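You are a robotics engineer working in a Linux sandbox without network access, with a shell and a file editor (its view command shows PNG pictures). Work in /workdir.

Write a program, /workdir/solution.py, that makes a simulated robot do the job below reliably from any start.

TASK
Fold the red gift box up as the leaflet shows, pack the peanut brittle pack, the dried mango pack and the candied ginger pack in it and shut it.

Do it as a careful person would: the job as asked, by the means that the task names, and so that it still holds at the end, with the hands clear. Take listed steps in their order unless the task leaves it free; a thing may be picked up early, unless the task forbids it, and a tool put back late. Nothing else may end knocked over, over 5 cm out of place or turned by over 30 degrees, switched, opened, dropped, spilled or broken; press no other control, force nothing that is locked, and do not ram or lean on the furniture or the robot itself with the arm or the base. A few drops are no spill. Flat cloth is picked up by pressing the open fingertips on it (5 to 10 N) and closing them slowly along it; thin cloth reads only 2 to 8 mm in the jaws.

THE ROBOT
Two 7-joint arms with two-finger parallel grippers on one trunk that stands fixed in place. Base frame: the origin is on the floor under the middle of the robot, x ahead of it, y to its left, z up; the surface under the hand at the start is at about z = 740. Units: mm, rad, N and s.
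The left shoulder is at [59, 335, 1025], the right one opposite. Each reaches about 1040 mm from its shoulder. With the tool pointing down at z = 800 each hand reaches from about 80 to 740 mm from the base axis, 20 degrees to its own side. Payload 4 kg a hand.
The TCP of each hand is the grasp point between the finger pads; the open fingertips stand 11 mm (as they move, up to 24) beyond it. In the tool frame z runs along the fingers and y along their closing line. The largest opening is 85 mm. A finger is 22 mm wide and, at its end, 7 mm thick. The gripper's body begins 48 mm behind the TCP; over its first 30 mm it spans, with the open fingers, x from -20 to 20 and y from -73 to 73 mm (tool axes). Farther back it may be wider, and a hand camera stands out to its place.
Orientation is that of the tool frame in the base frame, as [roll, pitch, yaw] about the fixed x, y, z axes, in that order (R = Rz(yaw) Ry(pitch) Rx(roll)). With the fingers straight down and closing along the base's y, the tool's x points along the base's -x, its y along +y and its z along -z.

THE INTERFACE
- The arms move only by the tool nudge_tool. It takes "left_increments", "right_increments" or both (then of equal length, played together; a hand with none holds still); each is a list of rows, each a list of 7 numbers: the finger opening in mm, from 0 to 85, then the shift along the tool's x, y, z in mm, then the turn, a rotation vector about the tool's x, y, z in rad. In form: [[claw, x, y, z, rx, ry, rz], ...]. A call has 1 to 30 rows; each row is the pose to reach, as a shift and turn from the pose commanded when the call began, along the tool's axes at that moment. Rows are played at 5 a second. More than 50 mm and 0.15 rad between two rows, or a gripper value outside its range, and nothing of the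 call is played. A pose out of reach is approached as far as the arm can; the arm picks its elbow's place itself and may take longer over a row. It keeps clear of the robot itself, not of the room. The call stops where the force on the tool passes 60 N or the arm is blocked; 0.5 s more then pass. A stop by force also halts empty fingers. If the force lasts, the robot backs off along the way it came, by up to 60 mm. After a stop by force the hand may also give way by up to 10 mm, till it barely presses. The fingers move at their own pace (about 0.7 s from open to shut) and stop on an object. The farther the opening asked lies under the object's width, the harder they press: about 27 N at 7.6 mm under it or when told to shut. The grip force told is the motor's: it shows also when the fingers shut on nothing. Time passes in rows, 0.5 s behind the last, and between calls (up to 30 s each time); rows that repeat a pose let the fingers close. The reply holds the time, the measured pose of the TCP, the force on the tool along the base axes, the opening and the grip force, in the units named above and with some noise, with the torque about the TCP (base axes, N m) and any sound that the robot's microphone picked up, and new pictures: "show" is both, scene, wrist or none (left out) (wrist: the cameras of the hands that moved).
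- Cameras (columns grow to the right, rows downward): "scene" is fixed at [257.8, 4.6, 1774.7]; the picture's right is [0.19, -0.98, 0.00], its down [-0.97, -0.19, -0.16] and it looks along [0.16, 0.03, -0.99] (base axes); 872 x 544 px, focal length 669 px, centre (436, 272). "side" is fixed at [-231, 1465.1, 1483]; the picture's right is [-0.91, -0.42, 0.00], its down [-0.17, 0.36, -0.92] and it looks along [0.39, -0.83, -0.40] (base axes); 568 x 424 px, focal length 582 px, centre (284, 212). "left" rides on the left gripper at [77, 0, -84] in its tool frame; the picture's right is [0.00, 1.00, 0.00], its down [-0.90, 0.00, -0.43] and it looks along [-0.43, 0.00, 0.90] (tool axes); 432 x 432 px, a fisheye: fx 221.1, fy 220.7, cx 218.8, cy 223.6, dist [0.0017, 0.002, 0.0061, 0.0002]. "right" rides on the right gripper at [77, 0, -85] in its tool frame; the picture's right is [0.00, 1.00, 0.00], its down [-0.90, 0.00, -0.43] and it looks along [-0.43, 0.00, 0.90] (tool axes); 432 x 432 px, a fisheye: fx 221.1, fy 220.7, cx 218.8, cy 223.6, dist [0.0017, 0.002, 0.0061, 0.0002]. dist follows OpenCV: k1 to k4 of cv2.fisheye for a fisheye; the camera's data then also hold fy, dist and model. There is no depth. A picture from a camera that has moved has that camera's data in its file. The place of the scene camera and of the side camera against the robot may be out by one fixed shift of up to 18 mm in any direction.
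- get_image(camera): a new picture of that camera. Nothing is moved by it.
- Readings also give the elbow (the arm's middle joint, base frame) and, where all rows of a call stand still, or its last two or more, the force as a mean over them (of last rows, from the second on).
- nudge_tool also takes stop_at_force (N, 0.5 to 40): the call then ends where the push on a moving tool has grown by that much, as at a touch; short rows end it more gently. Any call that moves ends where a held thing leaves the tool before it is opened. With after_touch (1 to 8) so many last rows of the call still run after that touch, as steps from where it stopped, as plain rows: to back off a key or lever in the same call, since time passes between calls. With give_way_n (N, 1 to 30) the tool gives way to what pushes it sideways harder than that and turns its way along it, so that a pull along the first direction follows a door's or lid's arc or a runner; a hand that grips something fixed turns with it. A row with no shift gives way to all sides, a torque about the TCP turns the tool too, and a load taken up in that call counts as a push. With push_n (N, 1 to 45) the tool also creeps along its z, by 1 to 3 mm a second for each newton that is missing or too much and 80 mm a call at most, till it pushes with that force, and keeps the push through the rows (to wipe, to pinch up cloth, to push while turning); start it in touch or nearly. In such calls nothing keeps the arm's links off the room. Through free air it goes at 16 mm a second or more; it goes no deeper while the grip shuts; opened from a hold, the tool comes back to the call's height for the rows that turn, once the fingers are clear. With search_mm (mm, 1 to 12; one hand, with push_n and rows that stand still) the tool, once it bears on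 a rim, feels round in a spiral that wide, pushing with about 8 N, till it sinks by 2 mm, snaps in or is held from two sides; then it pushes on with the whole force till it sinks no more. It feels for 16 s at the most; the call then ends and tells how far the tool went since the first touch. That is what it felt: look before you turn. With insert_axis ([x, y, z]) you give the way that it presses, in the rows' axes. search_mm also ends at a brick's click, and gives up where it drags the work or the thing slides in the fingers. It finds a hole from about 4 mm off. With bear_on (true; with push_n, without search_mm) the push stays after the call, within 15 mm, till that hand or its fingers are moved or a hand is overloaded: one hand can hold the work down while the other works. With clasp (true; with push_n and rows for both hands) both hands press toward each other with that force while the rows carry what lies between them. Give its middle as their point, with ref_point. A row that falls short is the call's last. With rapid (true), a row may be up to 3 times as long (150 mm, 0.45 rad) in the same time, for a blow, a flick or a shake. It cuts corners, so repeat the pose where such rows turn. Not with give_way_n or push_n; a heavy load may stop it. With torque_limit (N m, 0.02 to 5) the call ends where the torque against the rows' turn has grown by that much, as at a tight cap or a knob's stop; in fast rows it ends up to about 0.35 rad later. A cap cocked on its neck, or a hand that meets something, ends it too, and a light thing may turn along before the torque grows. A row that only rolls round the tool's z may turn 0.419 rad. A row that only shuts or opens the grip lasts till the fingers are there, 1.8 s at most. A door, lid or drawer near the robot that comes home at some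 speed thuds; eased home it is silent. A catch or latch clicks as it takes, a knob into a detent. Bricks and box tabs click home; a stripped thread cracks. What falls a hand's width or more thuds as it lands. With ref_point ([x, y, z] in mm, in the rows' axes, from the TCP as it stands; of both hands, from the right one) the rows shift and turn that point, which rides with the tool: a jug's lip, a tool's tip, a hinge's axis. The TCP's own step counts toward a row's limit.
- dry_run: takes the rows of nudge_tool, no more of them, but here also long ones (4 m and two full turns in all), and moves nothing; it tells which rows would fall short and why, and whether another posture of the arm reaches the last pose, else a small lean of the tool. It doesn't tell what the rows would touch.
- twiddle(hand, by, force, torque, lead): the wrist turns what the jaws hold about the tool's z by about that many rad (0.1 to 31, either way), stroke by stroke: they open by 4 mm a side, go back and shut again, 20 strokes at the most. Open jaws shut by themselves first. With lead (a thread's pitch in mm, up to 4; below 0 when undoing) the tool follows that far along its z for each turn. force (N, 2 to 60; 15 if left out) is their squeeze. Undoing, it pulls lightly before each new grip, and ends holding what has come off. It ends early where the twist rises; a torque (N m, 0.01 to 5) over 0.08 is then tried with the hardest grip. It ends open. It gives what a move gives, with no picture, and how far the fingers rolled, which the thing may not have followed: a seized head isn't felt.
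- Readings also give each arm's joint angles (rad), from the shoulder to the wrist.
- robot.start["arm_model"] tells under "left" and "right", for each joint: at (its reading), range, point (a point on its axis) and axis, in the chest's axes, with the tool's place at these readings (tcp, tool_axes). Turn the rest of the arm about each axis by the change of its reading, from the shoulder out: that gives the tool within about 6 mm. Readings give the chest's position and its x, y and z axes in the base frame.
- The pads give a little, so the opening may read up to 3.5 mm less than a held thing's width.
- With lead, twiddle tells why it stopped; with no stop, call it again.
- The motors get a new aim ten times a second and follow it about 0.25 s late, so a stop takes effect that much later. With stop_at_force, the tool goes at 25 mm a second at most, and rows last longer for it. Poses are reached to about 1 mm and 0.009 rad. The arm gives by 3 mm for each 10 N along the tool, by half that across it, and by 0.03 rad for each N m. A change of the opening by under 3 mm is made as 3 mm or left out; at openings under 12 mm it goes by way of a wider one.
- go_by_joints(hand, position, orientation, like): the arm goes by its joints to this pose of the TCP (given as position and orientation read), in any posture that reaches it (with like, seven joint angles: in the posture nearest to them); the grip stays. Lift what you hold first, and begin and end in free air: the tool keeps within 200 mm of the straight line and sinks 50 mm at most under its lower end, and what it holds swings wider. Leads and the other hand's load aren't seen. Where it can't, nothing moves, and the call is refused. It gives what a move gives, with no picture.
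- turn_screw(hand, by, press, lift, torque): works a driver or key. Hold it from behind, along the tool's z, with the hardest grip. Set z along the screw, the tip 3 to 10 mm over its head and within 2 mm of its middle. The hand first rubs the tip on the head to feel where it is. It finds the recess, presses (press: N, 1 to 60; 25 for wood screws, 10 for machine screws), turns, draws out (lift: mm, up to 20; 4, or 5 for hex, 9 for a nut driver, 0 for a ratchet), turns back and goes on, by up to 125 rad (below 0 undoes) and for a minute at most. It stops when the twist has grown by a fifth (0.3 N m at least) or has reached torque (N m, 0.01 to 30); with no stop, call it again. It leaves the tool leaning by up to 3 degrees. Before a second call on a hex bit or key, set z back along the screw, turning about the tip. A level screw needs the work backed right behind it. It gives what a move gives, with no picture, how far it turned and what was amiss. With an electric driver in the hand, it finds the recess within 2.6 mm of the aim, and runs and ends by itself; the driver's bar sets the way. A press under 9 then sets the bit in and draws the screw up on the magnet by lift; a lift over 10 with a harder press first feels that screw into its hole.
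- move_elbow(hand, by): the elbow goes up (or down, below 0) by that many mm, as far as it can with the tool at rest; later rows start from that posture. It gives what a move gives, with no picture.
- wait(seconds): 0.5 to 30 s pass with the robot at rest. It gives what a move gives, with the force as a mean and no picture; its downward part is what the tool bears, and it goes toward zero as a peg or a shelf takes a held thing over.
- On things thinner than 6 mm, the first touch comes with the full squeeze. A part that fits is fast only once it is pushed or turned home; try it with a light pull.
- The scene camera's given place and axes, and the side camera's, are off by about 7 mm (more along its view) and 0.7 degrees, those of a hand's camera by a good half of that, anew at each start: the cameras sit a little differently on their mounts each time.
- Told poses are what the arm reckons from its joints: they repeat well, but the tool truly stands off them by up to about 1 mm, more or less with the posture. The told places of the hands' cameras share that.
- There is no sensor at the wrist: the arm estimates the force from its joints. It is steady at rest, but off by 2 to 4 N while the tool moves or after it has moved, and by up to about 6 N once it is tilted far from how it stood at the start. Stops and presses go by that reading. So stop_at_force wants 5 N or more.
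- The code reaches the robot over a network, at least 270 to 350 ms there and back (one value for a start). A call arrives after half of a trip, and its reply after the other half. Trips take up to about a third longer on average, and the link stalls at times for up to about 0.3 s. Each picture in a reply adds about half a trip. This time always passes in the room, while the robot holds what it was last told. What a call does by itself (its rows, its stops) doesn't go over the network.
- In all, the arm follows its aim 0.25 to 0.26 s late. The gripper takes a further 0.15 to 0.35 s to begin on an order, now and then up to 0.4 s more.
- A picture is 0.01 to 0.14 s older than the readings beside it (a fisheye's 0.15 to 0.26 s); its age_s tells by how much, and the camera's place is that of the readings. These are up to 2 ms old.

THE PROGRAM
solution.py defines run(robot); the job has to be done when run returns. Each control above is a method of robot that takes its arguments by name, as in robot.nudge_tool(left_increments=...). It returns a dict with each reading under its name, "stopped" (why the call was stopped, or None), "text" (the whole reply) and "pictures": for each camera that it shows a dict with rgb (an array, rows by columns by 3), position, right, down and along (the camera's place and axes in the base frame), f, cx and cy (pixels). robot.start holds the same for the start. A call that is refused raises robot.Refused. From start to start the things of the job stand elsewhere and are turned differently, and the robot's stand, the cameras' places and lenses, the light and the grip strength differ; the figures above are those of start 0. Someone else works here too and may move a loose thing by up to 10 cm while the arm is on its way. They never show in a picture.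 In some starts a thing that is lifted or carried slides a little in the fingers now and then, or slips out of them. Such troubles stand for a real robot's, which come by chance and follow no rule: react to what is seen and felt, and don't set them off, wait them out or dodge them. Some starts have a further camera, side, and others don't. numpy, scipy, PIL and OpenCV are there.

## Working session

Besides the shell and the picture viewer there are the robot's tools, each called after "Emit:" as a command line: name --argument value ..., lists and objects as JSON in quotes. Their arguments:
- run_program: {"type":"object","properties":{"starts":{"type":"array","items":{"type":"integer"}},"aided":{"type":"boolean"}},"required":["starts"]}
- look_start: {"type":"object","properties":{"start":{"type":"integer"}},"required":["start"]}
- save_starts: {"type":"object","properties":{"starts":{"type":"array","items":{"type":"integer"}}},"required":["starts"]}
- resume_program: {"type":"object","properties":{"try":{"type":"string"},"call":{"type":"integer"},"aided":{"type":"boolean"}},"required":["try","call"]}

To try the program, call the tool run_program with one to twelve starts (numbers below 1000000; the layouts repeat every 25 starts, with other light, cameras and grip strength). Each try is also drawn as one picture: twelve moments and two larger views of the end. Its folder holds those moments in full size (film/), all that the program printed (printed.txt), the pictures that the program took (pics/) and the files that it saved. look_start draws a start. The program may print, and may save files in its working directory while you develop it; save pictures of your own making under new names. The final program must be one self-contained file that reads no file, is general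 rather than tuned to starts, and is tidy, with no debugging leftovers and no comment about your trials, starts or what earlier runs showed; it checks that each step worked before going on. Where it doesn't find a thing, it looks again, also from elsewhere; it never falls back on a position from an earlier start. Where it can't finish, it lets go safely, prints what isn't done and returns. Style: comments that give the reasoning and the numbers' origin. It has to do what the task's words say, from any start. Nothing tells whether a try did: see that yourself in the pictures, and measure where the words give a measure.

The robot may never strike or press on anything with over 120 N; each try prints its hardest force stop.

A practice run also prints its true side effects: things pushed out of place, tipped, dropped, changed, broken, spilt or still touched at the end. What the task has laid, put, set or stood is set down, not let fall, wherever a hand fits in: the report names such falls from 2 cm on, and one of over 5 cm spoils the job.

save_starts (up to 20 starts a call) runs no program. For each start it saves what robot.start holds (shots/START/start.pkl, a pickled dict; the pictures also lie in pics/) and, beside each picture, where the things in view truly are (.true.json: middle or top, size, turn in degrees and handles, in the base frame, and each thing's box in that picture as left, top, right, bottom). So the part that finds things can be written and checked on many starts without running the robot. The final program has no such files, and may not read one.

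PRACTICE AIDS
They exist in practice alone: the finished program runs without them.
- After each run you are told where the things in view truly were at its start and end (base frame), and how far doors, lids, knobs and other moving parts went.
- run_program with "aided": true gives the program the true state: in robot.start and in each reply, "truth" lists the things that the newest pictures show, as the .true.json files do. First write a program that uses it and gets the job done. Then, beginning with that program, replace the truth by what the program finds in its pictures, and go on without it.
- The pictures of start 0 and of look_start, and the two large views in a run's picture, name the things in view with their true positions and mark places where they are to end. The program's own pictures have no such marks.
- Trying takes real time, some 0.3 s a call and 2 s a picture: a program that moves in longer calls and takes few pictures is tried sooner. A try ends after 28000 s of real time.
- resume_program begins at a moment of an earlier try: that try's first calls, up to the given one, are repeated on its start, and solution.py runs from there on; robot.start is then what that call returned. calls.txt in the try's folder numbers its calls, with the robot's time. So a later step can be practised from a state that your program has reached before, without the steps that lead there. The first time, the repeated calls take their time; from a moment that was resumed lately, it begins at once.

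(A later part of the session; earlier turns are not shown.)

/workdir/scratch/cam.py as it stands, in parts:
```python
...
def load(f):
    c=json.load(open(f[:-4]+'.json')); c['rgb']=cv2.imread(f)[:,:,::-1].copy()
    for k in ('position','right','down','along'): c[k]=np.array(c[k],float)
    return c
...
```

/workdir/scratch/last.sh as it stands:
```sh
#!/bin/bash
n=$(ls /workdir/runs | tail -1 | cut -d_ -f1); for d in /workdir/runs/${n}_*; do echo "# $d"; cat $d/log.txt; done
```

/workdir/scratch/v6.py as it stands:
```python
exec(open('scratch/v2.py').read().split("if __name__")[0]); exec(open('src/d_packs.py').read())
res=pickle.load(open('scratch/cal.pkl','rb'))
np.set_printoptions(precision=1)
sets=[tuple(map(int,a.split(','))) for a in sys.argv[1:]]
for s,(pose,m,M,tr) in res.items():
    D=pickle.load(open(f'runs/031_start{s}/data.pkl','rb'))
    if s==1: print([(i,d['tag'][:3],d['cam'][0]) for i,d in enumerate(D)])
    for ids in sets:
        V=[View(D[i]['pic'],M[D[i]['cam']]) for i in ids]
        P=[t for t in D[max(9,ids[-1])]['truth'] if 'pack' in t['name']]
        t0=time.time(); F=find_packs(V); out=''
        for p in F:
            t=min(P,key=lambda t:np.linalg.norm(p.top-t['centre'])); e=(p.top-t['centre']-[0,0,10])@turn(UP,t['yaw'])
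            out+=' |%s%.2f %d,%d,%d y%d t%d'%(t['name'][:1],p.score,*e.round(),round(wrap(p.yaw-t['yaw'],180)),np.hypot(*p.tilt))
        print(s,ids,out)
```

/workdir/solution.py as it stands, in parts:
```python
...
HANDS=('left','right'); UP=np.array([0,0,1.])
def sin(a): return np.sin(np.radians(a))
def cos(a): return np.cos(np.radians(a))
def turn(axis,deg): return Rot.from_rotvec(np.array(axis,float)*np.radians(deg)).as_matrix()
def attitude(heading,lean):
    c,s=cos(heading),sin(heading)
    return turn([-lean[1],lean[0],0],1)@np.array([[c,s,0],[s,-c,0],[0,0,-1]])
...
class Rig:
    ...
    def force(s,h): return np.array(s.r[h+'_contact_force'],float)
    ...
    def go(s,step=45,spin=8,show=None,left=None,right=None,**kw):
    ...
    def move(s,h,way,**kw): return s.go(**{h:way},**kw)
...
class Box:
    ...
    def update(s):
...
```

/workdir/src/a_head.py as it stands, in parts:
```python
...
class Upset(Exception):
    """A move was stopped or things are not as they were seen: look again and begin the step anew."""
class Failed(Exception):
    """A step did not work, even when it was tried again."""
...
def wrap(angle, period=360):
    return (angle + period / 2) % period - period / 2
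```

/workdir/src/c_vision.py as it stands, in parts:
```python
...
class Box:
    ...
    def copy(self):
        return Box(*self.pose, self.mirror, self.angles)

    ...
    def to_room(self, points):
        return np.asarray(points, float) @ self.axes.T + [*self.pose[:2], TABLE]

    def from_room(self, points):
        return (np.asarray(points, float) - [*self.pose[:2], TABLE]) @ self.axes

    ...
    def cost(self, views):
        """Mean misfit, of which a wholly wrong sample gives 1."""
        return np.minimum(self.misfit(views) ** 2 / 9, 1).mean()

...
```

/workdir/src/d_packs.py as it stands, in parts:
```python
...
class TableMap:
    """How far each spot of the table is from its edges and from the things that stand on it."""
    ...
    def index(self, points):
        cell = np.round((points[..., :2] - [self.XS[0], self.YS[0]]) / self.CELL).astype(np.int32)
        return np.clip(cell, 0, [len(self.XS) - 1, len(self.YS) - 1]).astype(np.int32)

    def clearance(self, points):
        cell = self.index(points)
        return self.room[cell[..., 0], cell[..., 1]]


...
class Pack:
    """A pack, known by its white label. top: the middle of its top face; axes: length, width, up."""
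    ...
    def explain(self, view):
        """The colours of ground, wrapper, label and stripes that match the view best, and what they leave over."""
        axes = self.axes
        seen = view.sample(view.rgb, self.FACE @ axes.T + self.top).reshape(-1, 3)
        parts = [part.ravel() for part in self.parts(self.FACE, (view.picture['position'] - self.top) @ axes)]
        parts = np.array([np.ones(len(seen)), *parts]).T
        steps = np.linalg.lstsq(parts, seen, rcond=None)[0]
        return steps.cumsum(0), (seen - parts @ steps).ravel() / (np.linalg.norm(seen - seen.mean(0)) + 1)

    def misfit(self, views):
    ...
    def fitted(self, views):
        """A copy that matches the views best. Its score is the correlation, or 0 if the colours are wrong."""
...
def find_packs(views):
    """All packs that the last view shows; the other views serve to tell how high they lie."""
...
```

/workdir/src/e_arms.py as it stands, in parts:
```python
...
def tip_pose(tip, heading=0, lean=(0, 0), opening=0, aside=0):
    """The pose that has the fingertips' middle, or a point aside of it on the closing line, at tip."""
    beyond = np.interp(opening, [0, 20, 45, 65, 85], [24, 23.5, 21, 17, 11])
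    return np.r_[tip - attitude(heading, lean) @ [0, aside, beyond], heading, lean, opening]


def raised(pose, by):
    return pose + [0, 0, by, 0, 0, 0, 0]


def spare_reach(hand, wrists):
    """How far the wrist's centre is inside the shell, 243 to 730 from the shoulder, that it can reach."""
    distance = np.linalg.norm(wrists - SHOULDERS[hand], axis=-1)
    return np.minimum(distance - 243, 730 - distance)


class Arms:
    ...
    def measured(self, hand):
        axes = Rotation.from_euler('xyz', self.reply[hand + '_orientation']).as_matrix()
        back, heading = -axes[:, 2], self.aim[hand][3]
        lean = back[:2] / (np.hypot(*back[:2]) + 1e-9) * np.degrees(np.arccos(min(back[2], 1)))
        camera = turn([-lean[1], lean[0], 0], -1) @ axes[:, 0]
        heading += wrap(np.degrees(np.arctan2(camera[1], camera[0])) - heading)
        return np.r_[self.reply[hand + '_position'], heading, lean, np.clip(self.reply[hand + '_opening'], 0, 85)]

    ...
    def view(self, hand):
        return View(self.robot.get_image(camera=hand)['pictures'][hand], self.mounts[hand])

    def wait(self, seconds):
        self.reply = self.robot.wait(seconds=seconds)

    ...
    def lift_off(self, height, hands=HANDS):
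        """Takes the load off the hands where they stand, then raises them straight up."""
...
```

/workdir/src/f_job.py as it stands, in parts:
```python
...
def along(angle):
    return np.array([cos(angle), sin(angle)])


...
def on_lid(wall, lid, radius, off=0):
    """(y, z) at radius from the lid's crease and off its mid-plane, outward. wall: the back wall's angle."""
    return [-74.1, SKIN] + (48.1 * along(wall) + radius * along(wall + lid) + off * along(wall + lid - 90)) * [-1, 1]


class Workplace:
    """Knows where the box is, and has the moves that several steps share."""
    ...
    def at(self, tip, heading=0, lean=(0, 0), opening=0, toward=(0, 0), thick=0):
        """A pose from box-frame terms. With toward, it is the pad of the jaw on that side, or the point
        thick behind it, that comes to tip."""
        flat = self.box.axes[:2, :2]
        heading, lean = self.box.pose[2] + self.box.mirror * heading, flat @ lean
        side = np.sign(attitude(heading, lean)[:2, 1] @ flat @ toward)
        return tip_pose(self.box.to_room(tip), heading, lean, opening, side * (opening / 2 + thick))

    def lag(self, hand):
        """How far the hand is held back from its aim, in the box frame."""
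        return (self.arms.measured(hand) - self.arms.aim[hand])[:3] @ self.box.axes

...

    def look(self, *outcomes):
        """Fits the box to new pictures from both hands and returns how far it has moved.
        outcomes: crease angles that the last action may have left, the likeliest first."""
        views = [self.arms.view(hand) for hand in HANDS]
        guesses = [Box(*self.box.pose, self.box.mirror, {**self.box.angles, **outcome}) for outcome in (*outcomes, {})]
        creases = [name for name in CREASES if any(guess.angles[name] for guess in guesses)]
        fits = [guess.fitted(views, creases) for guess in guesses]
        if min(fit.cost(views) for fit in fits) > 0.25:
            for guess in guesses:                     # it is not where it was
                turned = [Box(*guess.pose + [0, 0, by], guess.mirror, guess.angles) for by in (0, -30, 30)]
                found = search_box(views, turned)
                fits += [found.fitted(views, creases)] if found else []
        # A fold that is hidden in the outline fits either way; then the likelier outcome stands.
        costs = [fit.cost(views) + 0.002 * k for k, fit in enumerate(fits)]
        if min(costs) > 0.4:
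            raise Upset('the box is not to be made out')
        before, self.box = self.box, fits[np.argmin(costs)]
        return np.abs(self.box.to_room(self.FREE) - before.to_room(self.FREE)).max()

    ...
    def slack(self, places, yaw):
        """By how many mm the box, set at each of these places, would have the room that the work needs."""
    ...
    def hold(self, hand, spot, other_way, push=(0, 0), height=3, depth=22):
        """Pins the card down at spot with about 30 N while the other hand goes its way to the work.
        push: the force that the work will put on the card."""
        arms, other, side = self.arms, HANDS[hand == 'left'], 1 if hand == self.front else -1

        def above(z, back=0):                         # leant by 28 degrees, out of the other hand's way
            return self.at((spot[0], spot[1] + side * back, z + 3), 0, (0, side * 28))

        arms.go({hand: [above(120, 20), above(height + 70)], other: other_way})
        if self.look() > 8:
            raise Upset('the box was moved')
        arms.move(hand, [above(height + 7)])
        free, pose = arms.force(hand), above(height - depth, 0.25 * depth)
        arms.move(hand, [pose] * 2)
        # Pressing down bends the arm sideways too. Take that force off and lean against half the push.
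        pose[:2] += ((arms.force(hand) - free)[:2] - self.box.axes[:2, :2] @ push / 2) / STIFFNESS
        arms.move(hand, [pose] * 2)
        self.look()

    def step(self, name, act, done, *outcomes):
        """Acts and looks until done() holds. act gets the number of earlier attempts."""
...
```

```bash
cd /workdir && python3 - <<'EOF'
p='src/d_packs.py'; s=open(p).read()
s=s.replace('''        return steps.cumsum(0), (seen - parts @ steps).ravel() / (np.linalg.norm(seen - seen.mean(0)) + 1)
''','''        grain = 6 * np.sqrt(seen.size)                # so that a plain area counts as unexplained
        left_over = np.r_[(seen - parts @ steps).ravel(), grain]
        return steps.cumsum(0), left_over / np.hypot(np.linalg.norm(seen - seen.mean(0)), grain)
''')
open(p,'w').write(s)
EOF
python3 scratch/v6.py 4,1 1,9 13,14 17,18 2>&1 | tail -32
```

```text
1 (4, 1)  |c0.89 0,0,1 y0 t5 |d0.83 1,-1,-1 y1 t1 |p0.61 2,-4,-8 y1 t0
1 (1, 9)  |c0.85 2,-1,2 y1 t3 |d0.84 1,-1,1 y1 t1 |p0.81 2,-1,0 y0 t2
1 (13, 14)  |d0.82 0,0,-1 y1 t0 |p0.81 0,0,-1 y1 t0 |c0.75 2,-1,0 y1 t1
1 (17, 18)  |d0.81 1,0,-1 y1 t0 |c0.80 -1,-1,0 y1 t0 |p0.79 0,-1,-1 y1 t0
2 (4, 1)  |d0.77 -2,0,1 y1 t3 |p0.76 -2,0,1 y1 t1 |c0.76 0,1,2 y1 t5
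2 (1, 9)  |c0.90 -1,1,0 y0 t3 |d0.85 -1,0,-1 y1 t0 |p0.83 -2,4,7 y1 t3
2 (13, 14)  |p0.78 -2,0,-1 y1 t0 |d0.77 -1,1,0 y1 t0 |c0.61 -3,1,0 y0 t1
2 (17, 18)  |d0.80 -2,0,0 y1 t0 |p0.79 -1,0,-1 y0 t0 |c0.74 -3,1,-1 y0 t2
4 (4, 1)  |c0.81 1,1,1 y0 t1 |d0.79 1,3,4 y1 t6 |p0.67 4,9,12 y-1 t2 |d0.63 -340,21,11 y12 t2
4 (1, 9)  |c0.89 -1,1,1 y1 t7 |d0.84 0,1,0 y1 t7 |p0.79 2,5,7 y0 t5
4 (13, 14)  |d0.79 -1,0,-1 y-1 t0 |p0.75 0,1,0 y-1 t1 |c0.69 0,2,-2 y0 t1
4 (17, 18)  |c0.78 0,1,-2 y0 t0 |d0.77 0,0,-1 y0 t2 |p0.76 -1,0,-1 y1 t2
5 (4, 1)  |d0.89 0,1,1 y-1 t6 |p0.84 0,1,2 y0 t3 |c0.83 1,2,2 y0 t2
5 (1, 9)  |d0.91 0,1,-1 y0 t0 |c0.89 1,0,2 y0 t6 |p0.86 0,1,0 y1 t2
5 (13, 14)  |p0.81 -1,1,1 y1 t1 |d0.79 -1,1,1 y1 t1
5 (17, 18)  |d0.83 -2,0,2 y1 t0 |p0.80 0,1,0 y1 t0 |c0.76 -1,0,1 y0 t3
9 (4, 1)  |d0.80 2,0,1 y0 t0 |p0.77 2,-1,-4 y-1 t2 |c0.68 1,3,-1 y-1 t2
9 (1, 9)  |d0.88 1,0,-3 y0 t4 |c0.87 1,2,-3 y0 t11 |p0.86 1,-1,-2 y0 t5 |p0.61 -224,-104,25 y-71 t0
9 (13, 14)  |p0.77 0,0,0 y2 t2 |d0.74 -1,0,3 y0 t6
9 (17, 18)  |p0.80 0,0,0 y0 t1 |d0.78 -1,0,2 y1 t1 |c0.72 -2,1,2 y1 t9
12 (4, 1)  |c0.87 1,-1,2 y0 t7 |d0.79 1,-1,0 y-1 t2 |p0.72 1,0,0 y-2 t2
12 (1, 9)  |c0.89 0,-1,1 y0 t2 |d0.86 1,-1,1 y0 t2 |p0.76 0,2,11 y0 t6
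12 (13, 14)  |d0.80 1,0,0 y-2 t0 |c0.78 1,0,-1 y0 t1 |p0.74 1,0,-1 y-3 t0
12 (17, 18)  |d0.77 1,-1,1 y-2 t2 |c0.74 2,-1,4 y-2 t0 |p0.74 1,1,2 y-1 t1
13 (4, 1)  |p0.74 -2,-1,-2 y-1 t1 |c0.64 -3,-4,5 y3 t8
13 (1, 9)  |d0.86 -3,0,3 y0 t9 |p0.80 -2,-1,0 y-1 t1 |c0.76 -3,-2,9 y0 t4
13 (13, 14)  |p0.79 0,-1,0 y-2 t0 |d0.76 -2,-1,4 y-3 t0 |c0.62 -7,-4,5 y-3 t0
13 (17, 18)  |d0.81 -1,0,0 y-1 t0 |p0.80 0,0,0 y-1 t0 |c0.75 -3,-1,1 y-1 t2
20 (4, 1)  |c0.87 0,-1,2 y-1 t3 |d0.83 0,-1,2 y1 t3 |p0.78 0,-1,1 y1 t2 |c0.61 119,6,13 y6 t2
20 (1, 9)  |p0.85 -1,-1,1 y0 t4 |d0.85 0,-1,1 y1 t2 |c0.83 3,-10,15 y2 t6 |c0.79 1,-19,30 y-1 t7
20 (13, 14)  |c0.84 0,-1,0 y0 t1 |d0.80 0,-1,0 y0 t1 |p0.76 0,-1,-1 y0 t0
20 (17, 18)  |c0.84 -1,-1,0 y0 t1 |d0.76 1,-2,1 y0 t1 |p0.71 0,-3,-1 y0 t2
```

```bash
cd /workdir && cat > src/h_pack.py <<'EOF'


class Packing(Folding):
    """Sets the packs side by side into the open box, with the right hand."""
    SLOTS = (54, -54, 0)          # x of their middles: 12 mm gaps for the fingers, 10 for the wings
    CARRY = 58                    # a carried pack's underside: just over the walls, so that it cannot fall far
    DEPTH = 14                    # how far down a pack's sides the fingertips go

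    def views_over(self, hand, spot):
        """Two views from 110 mm apart, which tell how high a pack lies."""
        views = []
        for side in (55, -55):
            self.arms.move(hand, [np.array([spot[0] - 77, spot[1] + side, 930, 0, 0, 0, 60])] * 2)
            views.append(self.arms.view(hand))
        return views

    def left_away(self):
        return [np.array([self.box.pose[0] - 80, self.box.pose[1] + 300, 930, 0, 0, 0, 60])]

    def slot_of(self, pack):
        """The slot in which a pack lies flat and clear of the wings and the flap, or None."""
        x, y, z = self.box.from_room(pack.top)
        askew = abs(wrap(pack.yaw - self.box.pose[2] - 90, 180))
        slot = min(self.SLOTS, key=lambda slot: abs(slot - x))
        fits = abs(x - slot) < 11 and abs(x) + 52 * sin(askew) < 61 and abs(y + 4) < 12 and z < 32 and askew < 9
        return slot if fits else None

    def take_stock(self):
        """Returns the free slots, and the packs that are still to be packed with the views that show them."""
        arms, middle = self.arms, self.box.to_room((0, 0, 0))
        board = middle + [0, -470, 0] if self.board is None else self.board
        arms.lift_off(TABLE + 170)
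        arms.move('right', [np.array([board[0] - 77, board[1] + 55, 930, 0, 0, 0, 60])])
        views = self.views_over('left', middle)
        self.look(views=views)
        arms.move('left', self.left_away())
        inside = [pack for pack in find_packs(views) if np.abs(self.box.from_room(pack.top)[:2]).max() < 130]
        free = [slot for slot in self.SLOTS if slot not in map(self.slot_of, inside)]
        loose = [(pack, views) for pack in inside if self.slot_of(pack) is None]
        if loose:                                     # it takes up room that another pack would need
            return free, loose
        # A pack that has slipped lies somewhere between the board and the box.
        for spot in (board, (board + middle) / 2, board + [-60, -110, 0], board + [50, 0, 0]):
            if len(loose) >= len(free):
                break
            views = self.views_over('right', spot)
            loose += [(pack, views) for pack in find_packs(views)
                      if (np.linalg.norm(pack.top - board) < 200 or self.table.clearance(pack.top) > 0)
                      and all(np.linalg.norm(pack.top - other.top) > 17 for other in inside + [p for p, _ in loose])]
        return free, sorted(loose, key=lambda found: -found[0].score)[:len(free)]

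    def grip_pose(self, top, heading, lean, opening, roll=0):
        """The pose that holds a pack by its long sides. The hand leans along the pack; roll tips the pack
        itself about its length, toward the box frame's x."""
        axes = turn(self.box.axes[:, 0] @ [[0, 1, 0], [-1, 0, 0], [0, 0, 0]], roll)
        return tip_pose(top - axes @ [0, 0, self.DEPTH], heading, along(heading) * lean + self.box.axes[:2, 0] * roll, opening)

    def choose_grip(self, pack, goal):
        """Headings at the pack and at the goal, and the lean, with which the arm reaches both."""
        def merit(grip):
            start, end, lean = grip
            wrists = [top + 320 * np.r_[along(heading) * sin(lean), cos(lean)] + [0, 0, rise]
                      for top, heading in ((pack.top, start), (goal, end)) for rise in (0, 60)]
            return min(spare_reach('right', np.array(wrists)).min(), 35) - abs(lean) / 3 - abs(end - start) / 90

        def headings(yaw):                            # the right wrist rolls from -140 to 210
            return [h for h in wrap(yaw, 180) + np.array([-180, 0, 180]) if -125 < h < 150]

        return max(((start, end, lean) for start in headings(pack.yaw) for end in headings(self.box.pose[2] + 90)
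                    for lean in (0, 12, -12, 22, -22)), key=merit)

    def pick(self, pack, views, heading, lean):
        """Takes a last look from right above, then grips the pack. Returns it as it was seen then."""
        arms = self.arms
        above = self.grip_pose(pack.top + [0, 0, 70], heading, lean, 60)
        arms.move('right', [raised(above, 60), above, above])
        seen = pack.fitted([*views, arms.view('right')])
        if seen.score < 0.6 or np.linalg.norm(seen.top - pack.top) > 14:
            raise Upset('the pack is not where it was seen')
        heading += wrap(seen.yaw - heading, 180)
        arms.move('right', [self.grip_pose(seen.top + [0, 0, 25], heading, lean, 58)] * 2, step=25)
        arms.move('right', [self.grip_pose(seen.top, heading, lean, 58)], stop_at_force=10)
        # 3 under the pack's width holds it well and does not crush it.
        arms.move('right', [self.grip_pose(seen.top, heading, lean, 39)] * 5)
        if not 39.5 < arms.reply['right_opening'] < 46:
            raise Upset('the pack is not in the fingers')
        return seen, heading

    def carry(self, pack, start, goal, end, lean, roll):
        """Low over the table, along the box's middle line and down into the slot."""
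        arms, height = self.arms, TABLE + self.CARRY + Pack.HEIGHT
        first = np.r_[pack.top[:2], max(height, pack.top[2] + 25)]
        x, y, _ = self.box.from_room(first)
        # Both the flap and the wings are lower than the walls, so the straight way is free.
        last = np.r_[goal[:2], height + abs(roll) / 3]
        way = [self.grip_pose(first + (last - first) * part, start + (end - start) * part, lean, 39, roll * part ** 2)
               for part in np.linspace(0, 1, 9)]
        arms.move('right', way[:1], step=15, carrying=True)
        arms.move('right', way[1:] + way[-1:], step=40, carrying=True)
        # The pack may have slid in the fingers on the way.
        held = Pack(last, end, np.array([1, 0]) * roll * np.sign(self.box.axes[:2, 0] @ along(end - 90)))
        seen = held.fitted([arms.view('right')])
        if arms.reply['right_opening'] < 39.5:
            raise Upset('the pack has slipped out')
        slid = along(end) * np.clip((seen.top - last)[:2] @ along(end), -25, 25) * (seen.score > 0.6)
        print('slid', seen.score, seen.top - last, seen.tilt, held.tilt)
        goal = goal - np.r_[slid, 0] + [0, 0, 21 * sin(abs(roll)) + 1]
        arms.move('right', [self.grip_pose(np.r_[goal[:2], last[2]], end, lean, 39, roll)], carrying=True)
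        try:
            arms.move('right', [self.grip_pose(goal, end, lean, 39, roll)], carrying=True, stop_at_force=8)
        except Upset as upset:                        # it has touched down early, or slipped
            print(f'setting a pack down: {upset}')
        pose = arms.aim['right']
        let_go = np.r_[pose[:6], 47]
        out = let_go - np.r_[attitude(pose[3], pose[4:6])[:, 2] * 65, 0, 0, 0, 0]
        arms.move('right', [let_go] * 5 + [out], step=15)

    def pack(self):
        for _ in range(9):
            try:
                free, loose = self.take_stock()
                if not free:
                    return
                if not loose:
                    raise Upset('no pack was found')
                # The ginger, which has the palest wrapper, is named last, and the peanut brittle lies farthest from it.
                palest = max((pack for pack, _ in loose), key=lambda pack: pack.paleness)
                pack, views = max(loose, key=lambda found: np.linalg.norm(found[0].top - palest.top)
                                  + 30 * (found[0].top[2] > TABLE + 38) * found[0].top[2])
                # Next to a side the hand leans inward, or its knuckle would meet the wall.
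                goal, roll = self.box.to_room((free[0], -4, 2 * SKIN + Pack.HEIGHT)), -12 * np.sign(free[0])
                start, end, lean = self.choose_grip(pack, goal)
                pack, start = self.pick(pack, views, start, lean)
                self.carry(pack, start, goal, end, lean, roll)
            except Upset as upset:
                print(f'packing: {upset}')
                self.put_down()
        raise Failed('packing')

    def put_down(self):
        """After an upset: whatever the right hand holds is lowered till it touches, and let go."""
        arms = self.arms
        pose = np.r_[arms.measured('right')[:6], arms.aim['right'][6]]
        if pose[6] == 39:
            if arms.reply['right_opening'] > 39.5:
                try:
                    arms.move('right', [raised(pose, TABLE + 29 - pose[2])], carrying=True, stop_at_force=8)
                except Upset:
                    pass
            arms.move('right', [np.r_[arms.aim['right'][:6], 52]] * 4)
EOF
cat > src/i_lid.py <<'EOF'


class Job(Packing):
    """The lid, and the whole job."""

    def raise_back_wall(self, _):
        """Pushed from behind, the lid would bend at its own crease first and its wings would meet the
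        ears. So the back wall's crease is broken beforehand, by pulling the lid up taut by its flap."""
        arms, hand = self.arms, self.back
        flap = self.box.angles['flap']

        def grip(wall, opening=0, up=14, pull=0):
            # The hand tips along with the lid, or it would bend the flap back and undo its fold.
            lean = np.interp(wall, [0, 96], [flap - 90, 20])
            point = on_lid(wall, 0, 137.9 + pull) + up * along(90 - lean)
            return self.at((0, *point), 0, (0, lean), opening)

        self.hold(self.front, (0, -15), [grip(0, 36, 120), grip(0, 36, 80)], height=23, depth=9)
        arms.move(hand, [grip(0, 36), *[grip(0)] * 5], step=25)
        arms.move(hand, [grip(wall, pull=1.5) for wall in np.linspace(0, 96, 16)], step=25)
        arms.wait(5)
        arms.move(hand, [grip(wall) for wall in np.linspace(92, 16, 12)], step=25)
        arms.move(hand, [grip(16, opening) for opening in (8, 8, 15, 15, 30, 30, 60, 60)] + [grip(16, 60, 80)])

    def shut_lid(self, attempt):
        """The back finger pushes the lid over. The front finger first keeps the box from sliding, then tucks
        the flap in behind the inner wall."""
        arms = self.arms

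        def pusher(y, z, lean=55):                    # side on, so that its knuckles stay off the table
            return self.at((0, y, z), 90, (0, -lean))

        def push(wall, lid, radius, lean=55):         # the fingers are 22 wide
            return pusher(*on_lid(wall, lid, radius, SKIN + 11 * abs(sin(wall + lid + lean))), lean)

        def tucker(y, z):
            return self.at((0, y, z), 0, (0, 45), 0, (0, -1), TIP)

        wall, lid = self.box.angles['back wall'], self.box.angles['lid']
        if wall < 55:
            behind = [pusher(-300, 150, 25), pusher(-300, 80, 45)]
            over = [pusher(-290, 14), pusher(-200, 14), push(16, 0, 110), push(28, 4, 108), push(42, 8, 105),
                    push(60, 12, 100), push(76, 16, 90), push(87, 22, 70), push(89, 35, 65), push(89, 48, 75, 45)]
        else:
            behind = [pusher(-190, 200, 25), push(wall, lid - 30, 85, 45)]
            over = []
        arms.go({self.back: behind, self.front: [tucker(120, 130), tucker(100, 70)]})
        if self.look() > 8:
            raise Upset('the box was moved')
        arms.move(self.front, [tucker(84, 42), tucker(76.5, 42)], step=20)
        arms.move(self.back, over + [push(89, 58, 88, 40), push(89, 64, 92, 35)], step=18)
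        arms.move(self.front, [tucker(92, 50), tucker(90, 84), tucker(72, 88), tucker(56, 82)], step=10)
        arms.go({self.back: [push(90, lid, 92, 35) for lid in (68, 72, 77)],
                 self.front: [tucker(57, 75), tucker(58, 68), tucker(59, 64)]})
        arms.move(self.front, [tucker(70, 64), tucker(95, 66), tucker(110, 100)], step=10)
        arms.move(self.back, [push(90, lid, 96, 30) for lid in (82, 86, 90, 94, 94)], step=8)
        arms.wait(5)
        arms.move(self.back, [push(90, lid, 96, 30) for lid in (91, 88, 85, 80, 72, 60)], step=8)

    def close_box(self):
        angles = lambda: self.box.angles
        self.step('raising the back wall', self.raise_back_wall, lambda: angles()['back wall'] + angles()['lid'] > 8,
                  {'back wall': 18, 'lid': 1})
        square = {f'{end} back ear': 89 for end in ENDS.values()}
        self.step('shutting the lid', self.shut_lid, lambda: angles()['back wall'] + angles()['lid'] > 173,
                  {'back wall': 88, 'lid': 90, 'flap': 90, **square}, {'back wall': 84, 'lid': 72, 'flap': 90},
                  {'back wall': 80, 'lid': 50, 'flap': 70}, {'back wall': 45, 'lid': 25})

    def steps(self):
        return (self.survey, self.fold_sides, self.fold_ears, self.fold_front_wall, self.fold_flap_and_wings,
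                self.pack, self.close_box)


def run(robot):
    job = Job(robot)
    todo = list(job.steps())
    try:
        while todo:
            todo[0]()
            todo.pop(0)
    except (Failed, Upset, robot.Refused) as reason:
        print(f'Stopped at {reason}. Not done:', ', '.join(step.__name__.replace('_', ' ') for step in todo))
        job.put_down()
        job.arms.lift_off(TABLE + 200)
EOF
python3 - <<'EOF'
p='/workdir/src/f_job.py'; s=open(p).read()
s=s.replace("def look(self, *outcomes):","def look(self, *outcomes, views=None):").replace("        views = [self.arms.view(hand) for hand in HANDS]\n        guesses","        views = views or [self.arms.view(hand) for hand in HANDS]\n        guesses")
open(p,'w').write(s)
EOF
cat > dev/wrap.py <<'EOF'

# ================= dev wrapper =================
import builtins, os, pickle, time, traceback
np.set_printoptions(precision=1, suppress=True, linewidth=170)
def print(*a,**k):
    with open('log.txt','a') as f: builtins.print(*a,file=f,**k)
def dbg(*a):
    with open('dbg.txt','a') as f: builtins.print(*a,file=f)
SHORT={'far':'F','near':'N','side':'s','front':'f','back':'b','ear':'e','wall':'w','lid':'L','wing':'wg','flap':'fl','top':'t','inner':'i'}
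def short(n): return ''.join(SHORT.get(w,w) for w in n.split())
class Spy:
    def __init__(s,robot):
        s.r=robot; s.start=robot.start; s.Refused=robot.Refused; s.n=0; s.fresh={}; s.pics=[]; s.clock=robot.start['clock']
    def __getattr__(s,name):
        f=getattr(s.r,name)
        def g(**k):
            r=f(**k); s.n+=1; s.clock=r.get('clock',s.clock)
            if r.get('pictures'):
                for t in r.get('truth',[]) or []: s.fresh[t['name'].replace('red gift box ','')]=t
                for c,p in r['pictures'].items(): s.pics.append(dict(n=s.n,cam=c,pic={**p,'rgb':cv2.imencode('.png',p['rgb'])[1]},truth=r.get('truth')))
            extra=[l for l in r['text'].split('\n') if l.startswith('heard') or 'out of reach' in l or 'leant' in l]
            if extra: print('  TEXT c%d'%s.n,' | '.join(extra)[:130])
            if r.get('stopped'): print('  STOP c%d'%s.n,r['stopped'][:80])
            return r
        return g
def true_state(job):
    T=job.arms.robot.fresh; m=job.box.mirror; ang={}
    for k,t in T.items():
        if 'now' in t:
            n=k.replace('lid wing','wing').replace('lid flap','flap').replace('left','far' if m>0 else 'near').replace('right','near' if m>0 else 'far')
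            ang[n]=t['now']
    pts=[]
    for n,p in (('left side',(91.5*m,0)),('right side',(-91.5*m,0)),('front wall',(0,74.1)),('back wall',(0,-74.1))):
        if n in T and 'pivot' in T[n]: pts.append((p,job.box.from_room(T[n]['pivot'])[:2]))
    e=None
    if len(pts)>=3:
        A=np.array([p[0] for p in pts],float); Bq=np.array([p[1] for p in pts],float); a=A-A.mean(0); q=Bq-Bq.mean(0)
        e=np.r_[Bq.mean(0)-A.mean(0),np.degrees(np.arctan2((a[:,0]*q[:,1]-a[:,1]*q[:,0]).sum(),(a*q).sum()))]
    elif 'red gift box' in T: e=job.box.from_room(T['red gift box']['centre'])[:2]
    return e,ang
_look=Workplace.look
def look(s,*o,**k):
    spy=s.arms.robot; V=k.get('views')
    if not V: spy.fresh={}; V=[s.arms.view(h) for h in HANDS]
    before=s.box.copy(); spy.looks=getattr(spy,'looks',[]); spy.looks.append(dict(n=spy.n,pose=before.pose,mirror=before.mirror,angles=before.angles,outcomes=o))
    try: moved=_look(s,*o,views=V)
    except Upset: print('  LOOK FAILED c%d'%spy.n); raise
    e,ang=true_state(s); said=s.__dict__.setdefault('said',{}); out=[]
    for n in CREASES:
        a=s.box.angles[n]; t=ang.get(n)
        if abs(a-said.get(n,(0,0))[0])>6 or (t is not None and abs(t-said.get(n,(0,0))[1])>4):
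            said[n]=(a,a if t is None else t); out.append('%s=%.0f'%(short(n),a)+('' if t is None else '/%.0f'%t))
    c=s.box.cost(V); line=' c%d t%.0f cost%.2f mv%.0f'%(spy.n,spy.clock,c,moved)+('' if e is None else ' e'+','.join('%.1f'%v for v in e))+' '+' '.join(out)
    dbg(line)
    if o or c>0.12 or moved>5 or (e is not None and np.abs(e).max()>2.5): print(line)
    return moved
Workplace.look=look
def peek(s,tag,hand=None):
    spy=s.arms.robot; spy.fresh={}
    for h in HANDS: spy.get_image(camera=h)
    e,ang=true_state(s); said=s.__dict__.setdefault('peeked',{}); out=[]
    for n,t in ang.items():
        if abs(t-said.get(n,0))>1.5: said[n]=t; out.append('%s=%.0f'%(short(n),t))
    print('  .',tag,'c%d'%spy.n,'e',e,'tilt',spy.fresh.get('red gift box',{}).get('tilt'),*[('F',(s.arms.force(h)@s.box.axes).round().astype(int).tolist(),s.lag(h).round().astype(int).tolist()) for h in ([hand] if hand else (s.front,s.back))],' '.join(out))
Workplace.peek=peek
def checkpoint(job,name):
    spy=job.arms.robot
    st={k:v for k,v in job.__dict__.items() if k not in ('arms','box','table')}
    pickle.dump(dict(n=spy.n,st=st,box=job.box and (job.box.pose,job.box.mirror,job.box.angles),table=job.table and job.table.__dict__,aim=job.arms.aim,mounts=job.arms.mounts),open('ck_%s.pkl'%name,'wb'))
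    with open('cks.txt','a') as f: builtins.print(name,spy.n,'t%.0f'%spy.clock,file=f)
_slide=Workplace.slide
def slide(s,change): print(' slide',s.box.pose,change,'slack %.0f'%s.slack(s.box.pose[None,:2],s.box.pose[2])[0]); _slide(s,change)
Workplace.slide=slide
def run(robot):
    spy=Spy(robot); job=Job(spy); steps=job.steps(); names=[f.__name__ for f in steps]; k=0
    if RESUME:
        no=re.search(r'start(\d+)',os.getcwd()).group(1)
        d=pickle.load(open('/workdir/runs/%s_start%s/ck_%s.pkl'%(RESUME[0],no,RESUME[1]),'rb')); k=names.index(RESUME[1])
        job.__dict__.update(d['st']); job.box=Box(*d['box'][0],d['box'][1],d['box'][2]); job.table=TableMap.__new__(TableMap); job.table.__dict__.update(d['table'])
        job.arms.aim,job.arms.mounts,spy.n=d['aim'],d['mounts'],d['n']
    try:
        for f in steps[k:]:
            checkpoint(job,f.__name__)
            if f.__name__==UNTIL: break
            f()
            if f.__name__=='survey': print('box',job.box.pose,job.box.mirror,'board',job.board,'e',true_state(job)[0],'slack %.0f'%job.slack(job.box.pose[None,:2],job.box.pose[2])[0])
        else: print('DONE')
    except Exception as ex:
        print('FAILED',repr(ex)[:200]) if isinstance(ex,(Failed,Upset)) else print(traceback.format_exc()[-700:])
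    print('end c%d t%.0f'%(spy.n,spy.clock))
    pickle.dump(dict(pics=spy.pics,mounts=job.arms.mounts,looks=getattr(spy,'looks',[])),open('data.pkl','wb'))
EOF
cat > build.sh <<'EOF'
#!/bin/bash
# usage: build.sh final | build.sh dev [until] [run step]
cd /workdir
if [ "$1" = final ]; then cat src/*.py > solution.py
else R=None; [ -n "$3" ] && R="('$3','$4')"; { cat src/*.py; echo "UNTIL='$2'; RESUME=$R"; cat dev/wrap.py; } > solution.py; fi
python3 -c "import ast;ast.parse(open('solution.py').read())" && wc -l solution.py
EOF
chmod +x build.sh; mv build.sh scratch/build.sh; scratch/build.sh dev; python3 -m pyflakes solution.py 2>&1 | head
```

```text
1212 solution.py
python3.13: No module named pyflakes
```

Emit:
run_program --starts '[3,2,5]' --aided true

```text
start 3: the program crashed; ended at 44 s after 18 calls; force stops 0; side effects: none; picture: runs/032_start3/film.png
truly, at the start (base frame, mm): red gift box middle [492.0, 104.0, 741.0], turned 179.0 degrees; peanut brittle pack middle [470.0, -300.0, 758.0], turned -119.0 degrees; red gift box inside top [492.0, 102.0, 743.0], turned 179.0 degrees; dried mango pack middle [539.0, -338.0, 758.0], turned -119.0 degrees; candied ginger pack middle [607.0, -376.0, 758.0], turned -119.0 degrees; sweets board middle [539.0, -338.0, 744.0], turned -119.0 degrees; red gift box lid flap middle [486.0, -175.0, 741.0], turned to 0.0 degrees (shut 90.0, open 0.0); red gift box left lid wing middle [593.0, -92.0, 741.0], turned to 0.0 degrees (shut 90.0, open 0.0); red gift box lid middle [488.0, -87.0, 741.0], turned to -0.0 degrees (shut 90.0, open 0.0); red gift box right side middle [377.0, 107.0, 741.0], turned to 0.0 degrees (shut 90.0, open 0.0); red gift box back wall middle [490.0, 6.0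, 741.0], turned to -0.0 degrees (shut 90.0, open 0.0); red gift box front wall middle [495.0, 202.0, 741.0], turned to -0.0 degrees (shut 90.0, open 0.0); red gift box right back ear middle [375.0, 9.0, 741.0], turned to 0.0 degrees (shut 90.0, open 0.0); red gift box right front ear middle [379.0, 207.0, 741.0], turned to -0.0 degrees (shut 90.0, open 0.0); red gift box wall top middle [495.0, 230.0, 741.0], turned to -0.0 degrees (shut 90.0, open 0.0); red gift box right lid wing middle [383.0, -88.0, 741.0], turned to 0.0 degrees (shut 90.0, open 0.0)
truly, at the end (base frame, mm): red gift box middle [492.0, 104.0, 741.0], turned 179.0 degrees; peanut brittle pack middle [470.0, -300.0, 758.0], turned -119.0 degrees; red gift box inside top [492.0, 102.0, 743.0], turned 179.0 degrees; dried mango pack middle [539.0, -338.0, 758.0], turned -119.0 degrees; candied ginger pack middle [607.0, -376.0, 758.0], turned -119.0 degrees; red gift box lid middle [488.0, -87.0, 741.0], turned to -0.0 degrees (shut 90.0, open 0.0); red gift box lid flap middle [486.0, -175.0, 741.0], turned to 0.0 degrees (shut 90.0, open 0.0); red gift box front wall middle [495.0, 202.0, 741.0], turned to -0.0 degrees (shut 90.0, open 0.0); red gift box wall top middle [495.0, 230.0, 741.0], turned to -0.0 degrees (shut 90.0, open 0.0); red gift box left lid wing middle [593.0, -92.0, 741.0], turned to 0.0 degrees (shut 90.0, open 0.0); red gift box right lid wing middle [383.0, -88.0, 741.0], turned to 0.0 degrees (shut 90.0, open 0.0); red gift box left side middle [608.0, 102.0, 741.0], turned to 0.0 degrees (shut 90.0, open 0.0); red gift box back wall middle [490.0, 6.0, 741.0], turned to -0.0 degrees (shut 90.0, open 0.0); red gift box right side middle [377.0, 107.0, 741.0], turned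 to 0.0 degrees (shut 90.0, open 0.0); red gift box inner wall middle [496.0, 257.0, 741.0], turned to 0.0 degrees (shut 90.0, open 0.0); red gift box left front ear middle [610.0, 201.0, 741.0], turned to -0.0 degrees (shut 90.0, open 0.0)
truly, parts that move: red gift box lid flap turns from 90 (shut) to 0 (open) degrees: 0 at the start, 0 to 0 on the way, 0 at the end; red gift box left lid wing turns from 90 (shut) to 0 (open) degrees: 0 at the start, 0 to 0 on the way, 0 at the end; red gift box lid turns from 90 (shut) to 0 (open) degrees: -0 at the start, -0 to -0 on the way, -0 at the end; red gift box right side turns from 90 (shut) to 0 (open) degrees: 0 at the start, 0 to 0 on the way, 0 at the end; red gift box back wall turns from 90 (shut) to 0 (open) degrees: -0 at the start, -0 to -0 on the way, -0 at the end; red gift box front wall turns from 90 (shut) to 0 (open) degrees: -0 at the start, -0 to -0 on the way, -0 at the end; red gift box right back ear turns from 90 (shut) to 0 (open) degrees: 0 at the start, 0 to 0 on the way, 0 at the end; red gift box right front ear turns from 90 (shut) to 0 (open) degrees: -0 at the start, -0 to -0 on the way, -0 at the end
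Traceback (most recent call last):
  File "solution.py", line 1212, in run
    pickle.dump(dict(pics=spy.pics,mounts=job.arms.mounts,looks=getattr(spy,'looks',[])),open('data.pkl','wb'))
    ~~~~~~~~~~~^^^^^^^^^^^^^^^^^^^^^^^^^^^^^^^^^^^^^^^^^^^^^^^^^^^^^^^^^^^^^^^^^^^^^^^^^^^^^^^^^^^^^^^^^^^^^^^^
AttributeError: Can't get local object 'Spy.__getattr__.<locals>.g'

start 2: the program crashed; ended at 45 s after 18 calls; force stops 0; side effects: none; picture: runs/032_start2/film.png
truly, at the start (base frame, mm): red gift box middle [337.0, 224.0, 741.0], turned 4.0 degrees; peanut brittle pack middle [291.0, -127.0, 758.0], turned -113.0 degrees; red gift box inside top [337.0, 226.0, 743.0], turned 4.0 degrees; dried mango pack middle [363.0, -157.0, 758.0], turned -113.0 degrees; candied ginger pack middle [435.0, -187.0, 758.0], turned -113.0 degrees; gift box leaflet middle [674.0, 181.0, 873.0], turned -109.0 degrees; red gift box right side middle [453.0, 232.0, 741.0], turned to 0.0 degrees (shut 90.0, open 0.0); sweets board middle [363.0, -157.0, 744.0], turned -113.0 degrees; red gift box right back ear middle [446.0, 329.0, 741.0], turned to 0.0 degrees (shut 90.0, open 0.0); yellow t-shirt middle [691.0, -267.0, 772.0], its own corners (two of the hem, then the upper outer ends) [[589.0, -294.0, 742.0], [678.0, -309.0, 741.0], [764.0, -339.0, 743.0], [653.0, -174.0, 741.0]], the middle of its top edge [787.0, -233.0, 749.0], 23% lying open; red gift box right front ear middle [459.0, 132.0, 741.0], turned to -0.0 degrees (shut 90.0, open 0.0); red gift box back wall middle [331.0, 322.0, 741.0], turned to -0.0 degrees (shut 90.0, open 0.0); red gift box front wall middle [344.0, 126.0, 741.0], turned to -0.0 degrees (shut 90.0, open 0.0); red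 gift box right lid wing middle [429.0, 425.0, 741.0], turned to 0.0 degrees (shut 90.0, open 0.0); red gift box wall top middle [346.0, 98.0, 741.0], turned to -0.0 degrees (shut 90.0, open 0.0); red gift box inner wall middle [347.0, 72.0, 741.0], turned to 0.0 degrees (shut 90.0, open 0.0)
truly, at the end (base frame, mm): red gift box middle [337.0, 224.0, 741.0], turned 4.0 degrees; peanut brittle pack middle [291.0, -127.0, 758.0], turned -113.0 degrees; red gift box inside top [337.0, 226.0, 743.0], turned 4.0 degrees; dried mango pack middle [363.0, -157.0, 758.0], turned -113.0 degrees; candied ginger pack middle [435.0, -187.0, 758.0], turned -113.0 degrees; red gift box lid middle [325.0, 415.0, 741.0], turned to -0.0 degrees (shut 90.0, open 0.0); red gift box lid flap middle [319.0, 503.0, 741.0], turned to 0.0 degrees (shut 90.0, open 0.0); red gift box front wall middle [344.0, 126.0, 741.0], turned to -0.0 degrees (shut 90.0, open 0.0); red gift box wall top middle [346.0, 98.0, 741.0], turned to -0.0 degrees (shut 90.0, open 0.0); red gift box right lid wing middle [429.0, 425.0, 741.0], turned to 0.0 degrees (shut 90.0, open 0.0); red gift box left lid wing middle [219.0, 411.0, 741.0], turned to 0.0 degrees (shut 90.0, open 0.0); red gift box back wall middle [331.0, 322.0, 741.0], turned to -0.0 degrees (shut 90.0, open 0.0); red gift box left side middle [222.0, 216.0, 741.0], turned to 0.0 degrees (shut 90.0, open 0.0); red gift box right side middle [453.0, 232.0, 741.0], turned to 0.0 degrees (shut 90.0, open 0.0); red gift box inner wall middle [347.0, 72.0, 741.0], turned to 0.0 degrees (shut 90.0, open 0.0); red gift box left front ear middle [229.0, 116.0, 741.0], turned to -0.0 degrees (shut 90.0, open 0.0)
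truly, parts that move: red gift box right side turns from 90 (shut) to 0 (open) degrees: 0 at the start, 0 to 0 on the way, 0 at the end; red gift box right back ear turns from 90 (shut) to 0 (open) degrees: 0 at the start, 0 to 0 on the way, 0 at the end; red gift box right front ear turns from 90 (shut) to 0 (open) degrees: -0 at the start, -0 to -0 on the way, -0 at the end; red gift box back wall turns from 90 (shut) to 0 (open) degrees: -0 at the start, -0 to -0 on the way, -0 at the end; red gift box front wall turns from 90 (shut) to 0 (open) degrees: -0 at the start, -0 to -0 on the way, -0 at the end; red gift box right lid wing turns from 90 (shut) to 0 (open) degrees: 0 at the start, 0 to 0 on the way, 0 at the end; red gift box wall top turns from 90 (shut) to 0 (open) degrees: -0 at the start, -0 to -0 on the way, -0 at the end; red gift box inner wall turns from 90 (shut) to 0 (open) degrees: 0 at the start, 0 to 0 on the way, 0 at the end
Traceback (most recent call last):
  File "solution.py", line 1212, in run
    pickle.dump(dict(pics=spy.pics,mounts=job.arms.mounts,looks=getattr(spy,'looks',[])),open('data.pkl','wb'))
    ~~~~~~~~~~~^^^^^^^^^^^^^^^^^^^^^^^^^^^^^^^^^^^^^^^^^^^^^^^^^^^^^^^^^^^^^^^^^^^^^^^^^^^^^^^^^^^^^^^^^^^^^^^^
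AttributeError: Can't get local object 'Spy.__getattr__.<locals>.g'

start 5: the program crashed; ended at 43 s after 18 calls; force stops 0; side effects: none; picture: runs/032_start5/film.png
truly, at the start (base frame, mm): red gift box middle [461.0, 304.0, 741.0], turned 179.0 degrees; peanut brittle pack middle [481.0, -107.0, 758.0], turned -159.0 degrees; red gift box inside top [461.0, 303.0, 743.0], turned 179.0 degrees; dried mango pack middle [508.0, -180.0, 758.0], turned -159.0 degrees; candied ginger pack middle [536.0, -253.0, 758.0], turned -159.0 degrees; red gift box back wall middle [459.0, 206.0, 741.0], turned to -0.0 degrees (shut 90.0, open 0.0); red gift box left back ear middle [575.0, 205.0, 741.0], turned to 0.0 degrees (shut 90.0, open 0.0); red gift box lid middle [458.0, 113.0, 741.0], turned to -0.0 degrees (shut 90.0, open 0.0); red gift box left side middle [576.0, 303.0, 741.0], turned to 0.0 degrees (shut 90.0, open 0.0); red gift box left lid wing middle [563.0, 109.0, 741.0], turned to 0.0 degrees (shut 90.0, open 0.0); gift box leaflet middle [749.0, 218.0, 873.0], turned -79.0 degrees; red gift box right back ear middle [344.0, 208.0, 741.0], turned to 0.0 degrees (shut 90.0, open 0.0); sweets board middle [508.0, -180.0, 744.0], turned -159.0 degrees; red gift box right side middle [345.0, 306.0, 741.0], turned to 0.0 degrees (shut 90.0, open 0.0); red gift box right lid wing middle [352.0, 112.0, 741.0], turned to 0.0 degrees (shut 90.0, open 0.0); red gift box front wall middle [462.0, 403.0, 741.0], turned to -0.0 degrees (shut 90.0, open 0.0)
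truly, at the end (base frame, mm): red gift box middle [461.0, 304.0, 741.0], turned 179.0 degrees; peanut brittle pack middle [481.0, -107.0, 758.0], turned -159.0 degrees; red gift box inside top [461.0, 303.0, 743.0], turned 179.0 degrees; dried mango pack middle [508.0, -180.0, 758.0], turned -159.0 degrees; candied ginger pack middle [536.0, -253.0, 758.0], turned -159.0 degrees; red gift box lid middle [458.0, 113.0, 741.0], turned to -0.0 degrees (shut 90.0, open 0.0); red gift box lid flap middle [456.0, 25.0, 741.0], turned to 0.0 degrees (shut 90.0, open 0.0); red gift box front wall middle [462.0, 403.0, 741.0], turned to -0.0 degrees (shut 90.0, open 0.0); red gift box right lid wing middle [352.0, 112.0, 741.0], turned to 0.0 degrees (shut 90.0, open 0.0); red gift box wall top middle [463.0, 430.0, 741.0], turned to -0.0 degrees (shut 90.0, open 0.0); red gift box left lid wing middle [563.0, 109.0, 741.0], turned to 0.0 degrees (shut 90.0, open 0.0); red gift box left side middle [576.0, 303.0, 741.0], turned to 0.0 degrees (shut 90.0, open 0.0); red gift box back wall middle [459.0, 206.0, 741.0], turned to -0.0 degrees (shut 90.0, open 0.0); red gift box right side middle [345.0, 306.0, 741.0], turned to 0.0 degrees (shut 90.0, open 0.0); red gift box inner wall middle [463.0, 457.0, 741.0], turned to 0.0 degrees (shut 90.0, open 0.0); red gift box left front ear middle [578.0, 403.0, 741.0], turned to -0.0 degrees (shut 90.0, open 0.0)
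truly, parts that move: red gift box back wall turns from 90 (shut) to 0 (open) degrees: -0 at the start, -0 to -0 on the way, -0 at the end; red gift box left back ear turns from 90 (shut) to 0 (open) degrees: 0 at the start, 0 to 0 on the way, 0 at the end; red gift box lid turns from 90 (shut) to 0 (open) degrees: -0 at the start, -0 to -0 on the way, -0 at the end; red gift box left side turns from 90 (shut) to 0 (open) degrees: 0 at the start, 0 to 0 on the way, 0 at the end; red gift box left lid wing turns from 90 (shut) to 0 (open) degrees: 0 at the start, 0 to 0 on the way, 0 at the end; red gift box right back ear turns from 90 (shut) to 0 (open) degrees: 0 at the start, 0 to 0 on the way, 0 at the end; red gift box right side turns from 90 (shut) to 0 (open) degrees: 0 at the start, 0 to 0 on the way, 0 at the end; red gift box right lid wing turns from 90 (shut) to 0 (open) degrees: 0 at the start, 0 to 0 on the way, 0 at the end
Traceback (most recent call last):
  File "solution.py", line 1212, in run
    pickle.dump(dict(pics=spy.pics,mounts=job.arms.mounts,looks=getattr(spy,'looks',[])),open('data.pkl','wb'))
    ~~~~~~~~~~~^^^^^^^^^^^^^^^^^^^^^^^^^^^^^^^^^^^^^^^^^^^^^^^^^^^^^^^^^^^^^^^^^^^^^^^^^^^^^^^^^^^^^^^^^^^^^^^^
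AttributeError: Can't get local object 'Spy.__getattr__.<locals>.g'
```

```bash
cd /workdir && scratch/last.sh
```

```text
# /workdir/runs/032_start2
box [336.9 224.    3.8] -1 board [ 363.6 -155.6  769.2] e [ 0.3  0.  -0. ] slack -104
 slide [336.9 224.    3.8] [  36.  -250.    -1.2] slack -104
ide
    def slide(s,change): print(' slide',s.box.pose,change,'slack %.0f'%s.slack(s.box.pose[None,:2],s.box.pose[2])[0]); _slide(s,change)
                                                                                                                       ~~~~~~^^^^^^^^^^
  File "solution.py", line 642, in slide
    if self.look() > 8:
       ~~~~~~~~~^^
  File "solution.py", line 1166, in look
    before=s.box.copy(); spy.looks=getattr(spy,'looks',[]); spy.looks.append(dict(n=spy.n,pose=before.pose,mirror=before.mirror,angles=before.angles,outcomes=o))
                                                            ^^^^^^^^^^^^^^^^
AttributeError: 'function' object has no attribute 'append'

end c18 t44
# /workdir/runs/032_start3
box [492.9 104.   -1.4] 1 board [ 504.4 -319.   767.6] e [-0.4 -0.1  0.3] slack -21
 slide [492.9 104.   -1.4] [36.  10.  -1.7] slack -21
ide
    def slide(s,change): print(' slide',s.box.pose,change,'slack %.0f'%s.slack(s.box.pose[None,:2],s.box.pose[2])[0]); _slide(s,change)
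                                                                                                                       ~~~~~~^^^^^^^^^^
  File "solution.py", line 642, in slide
    if self.look() > 8:
       ~~~~~~~~~^^
  File "solution.py", line 1166, in look
    before=s.box.copy(); spy.looks=getattr(spy,'looks',[]); spy.looks.append(dict(n=spy.n,pose=before.pose,mirror=before.mirror,angles=before.angles,outcomes=o))
                                                            ^^^^^^^^^^^^^^^^
AttributeError: 'function' object has no attribute 'append'

end c18 t43
# /workdir/runs/032_start5
box [461.1 303.2  -1. ] 1 board [ 508.3 -181.1  769.4] e [-0.4  1.1  0.1] slack -22
 slide [461.1 303.2  -1. ] [-32.  -10.    0.7] slack -22
ide
    def slide(s,change): print(' slide',s.box.pose,change,'slack %.0f'%s.slack(s.box.pose[None,:2],s.box.pose[2])[0]); _slide(s,change)
                                                                                                                       ~~~~~~^^^^^^^^^^
  File "solution.py", line 642, in slide
    if self.look() > 8:
       ~~~~~~~~~^^
  File "solution.py", line 1166, in look
    before=s.box.copy(); spy.looks=getattr(spy,'looks',[]); spy.looks.append(dict(n=spy.n,pose=before.pose,mirror=before.mirror,angles=before.angles,outcomes=o))
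                                                            ^^^^^^^^^^^^^^^^
AttributeError: 'function' object has no attribute 'append'

end c18 t42
```

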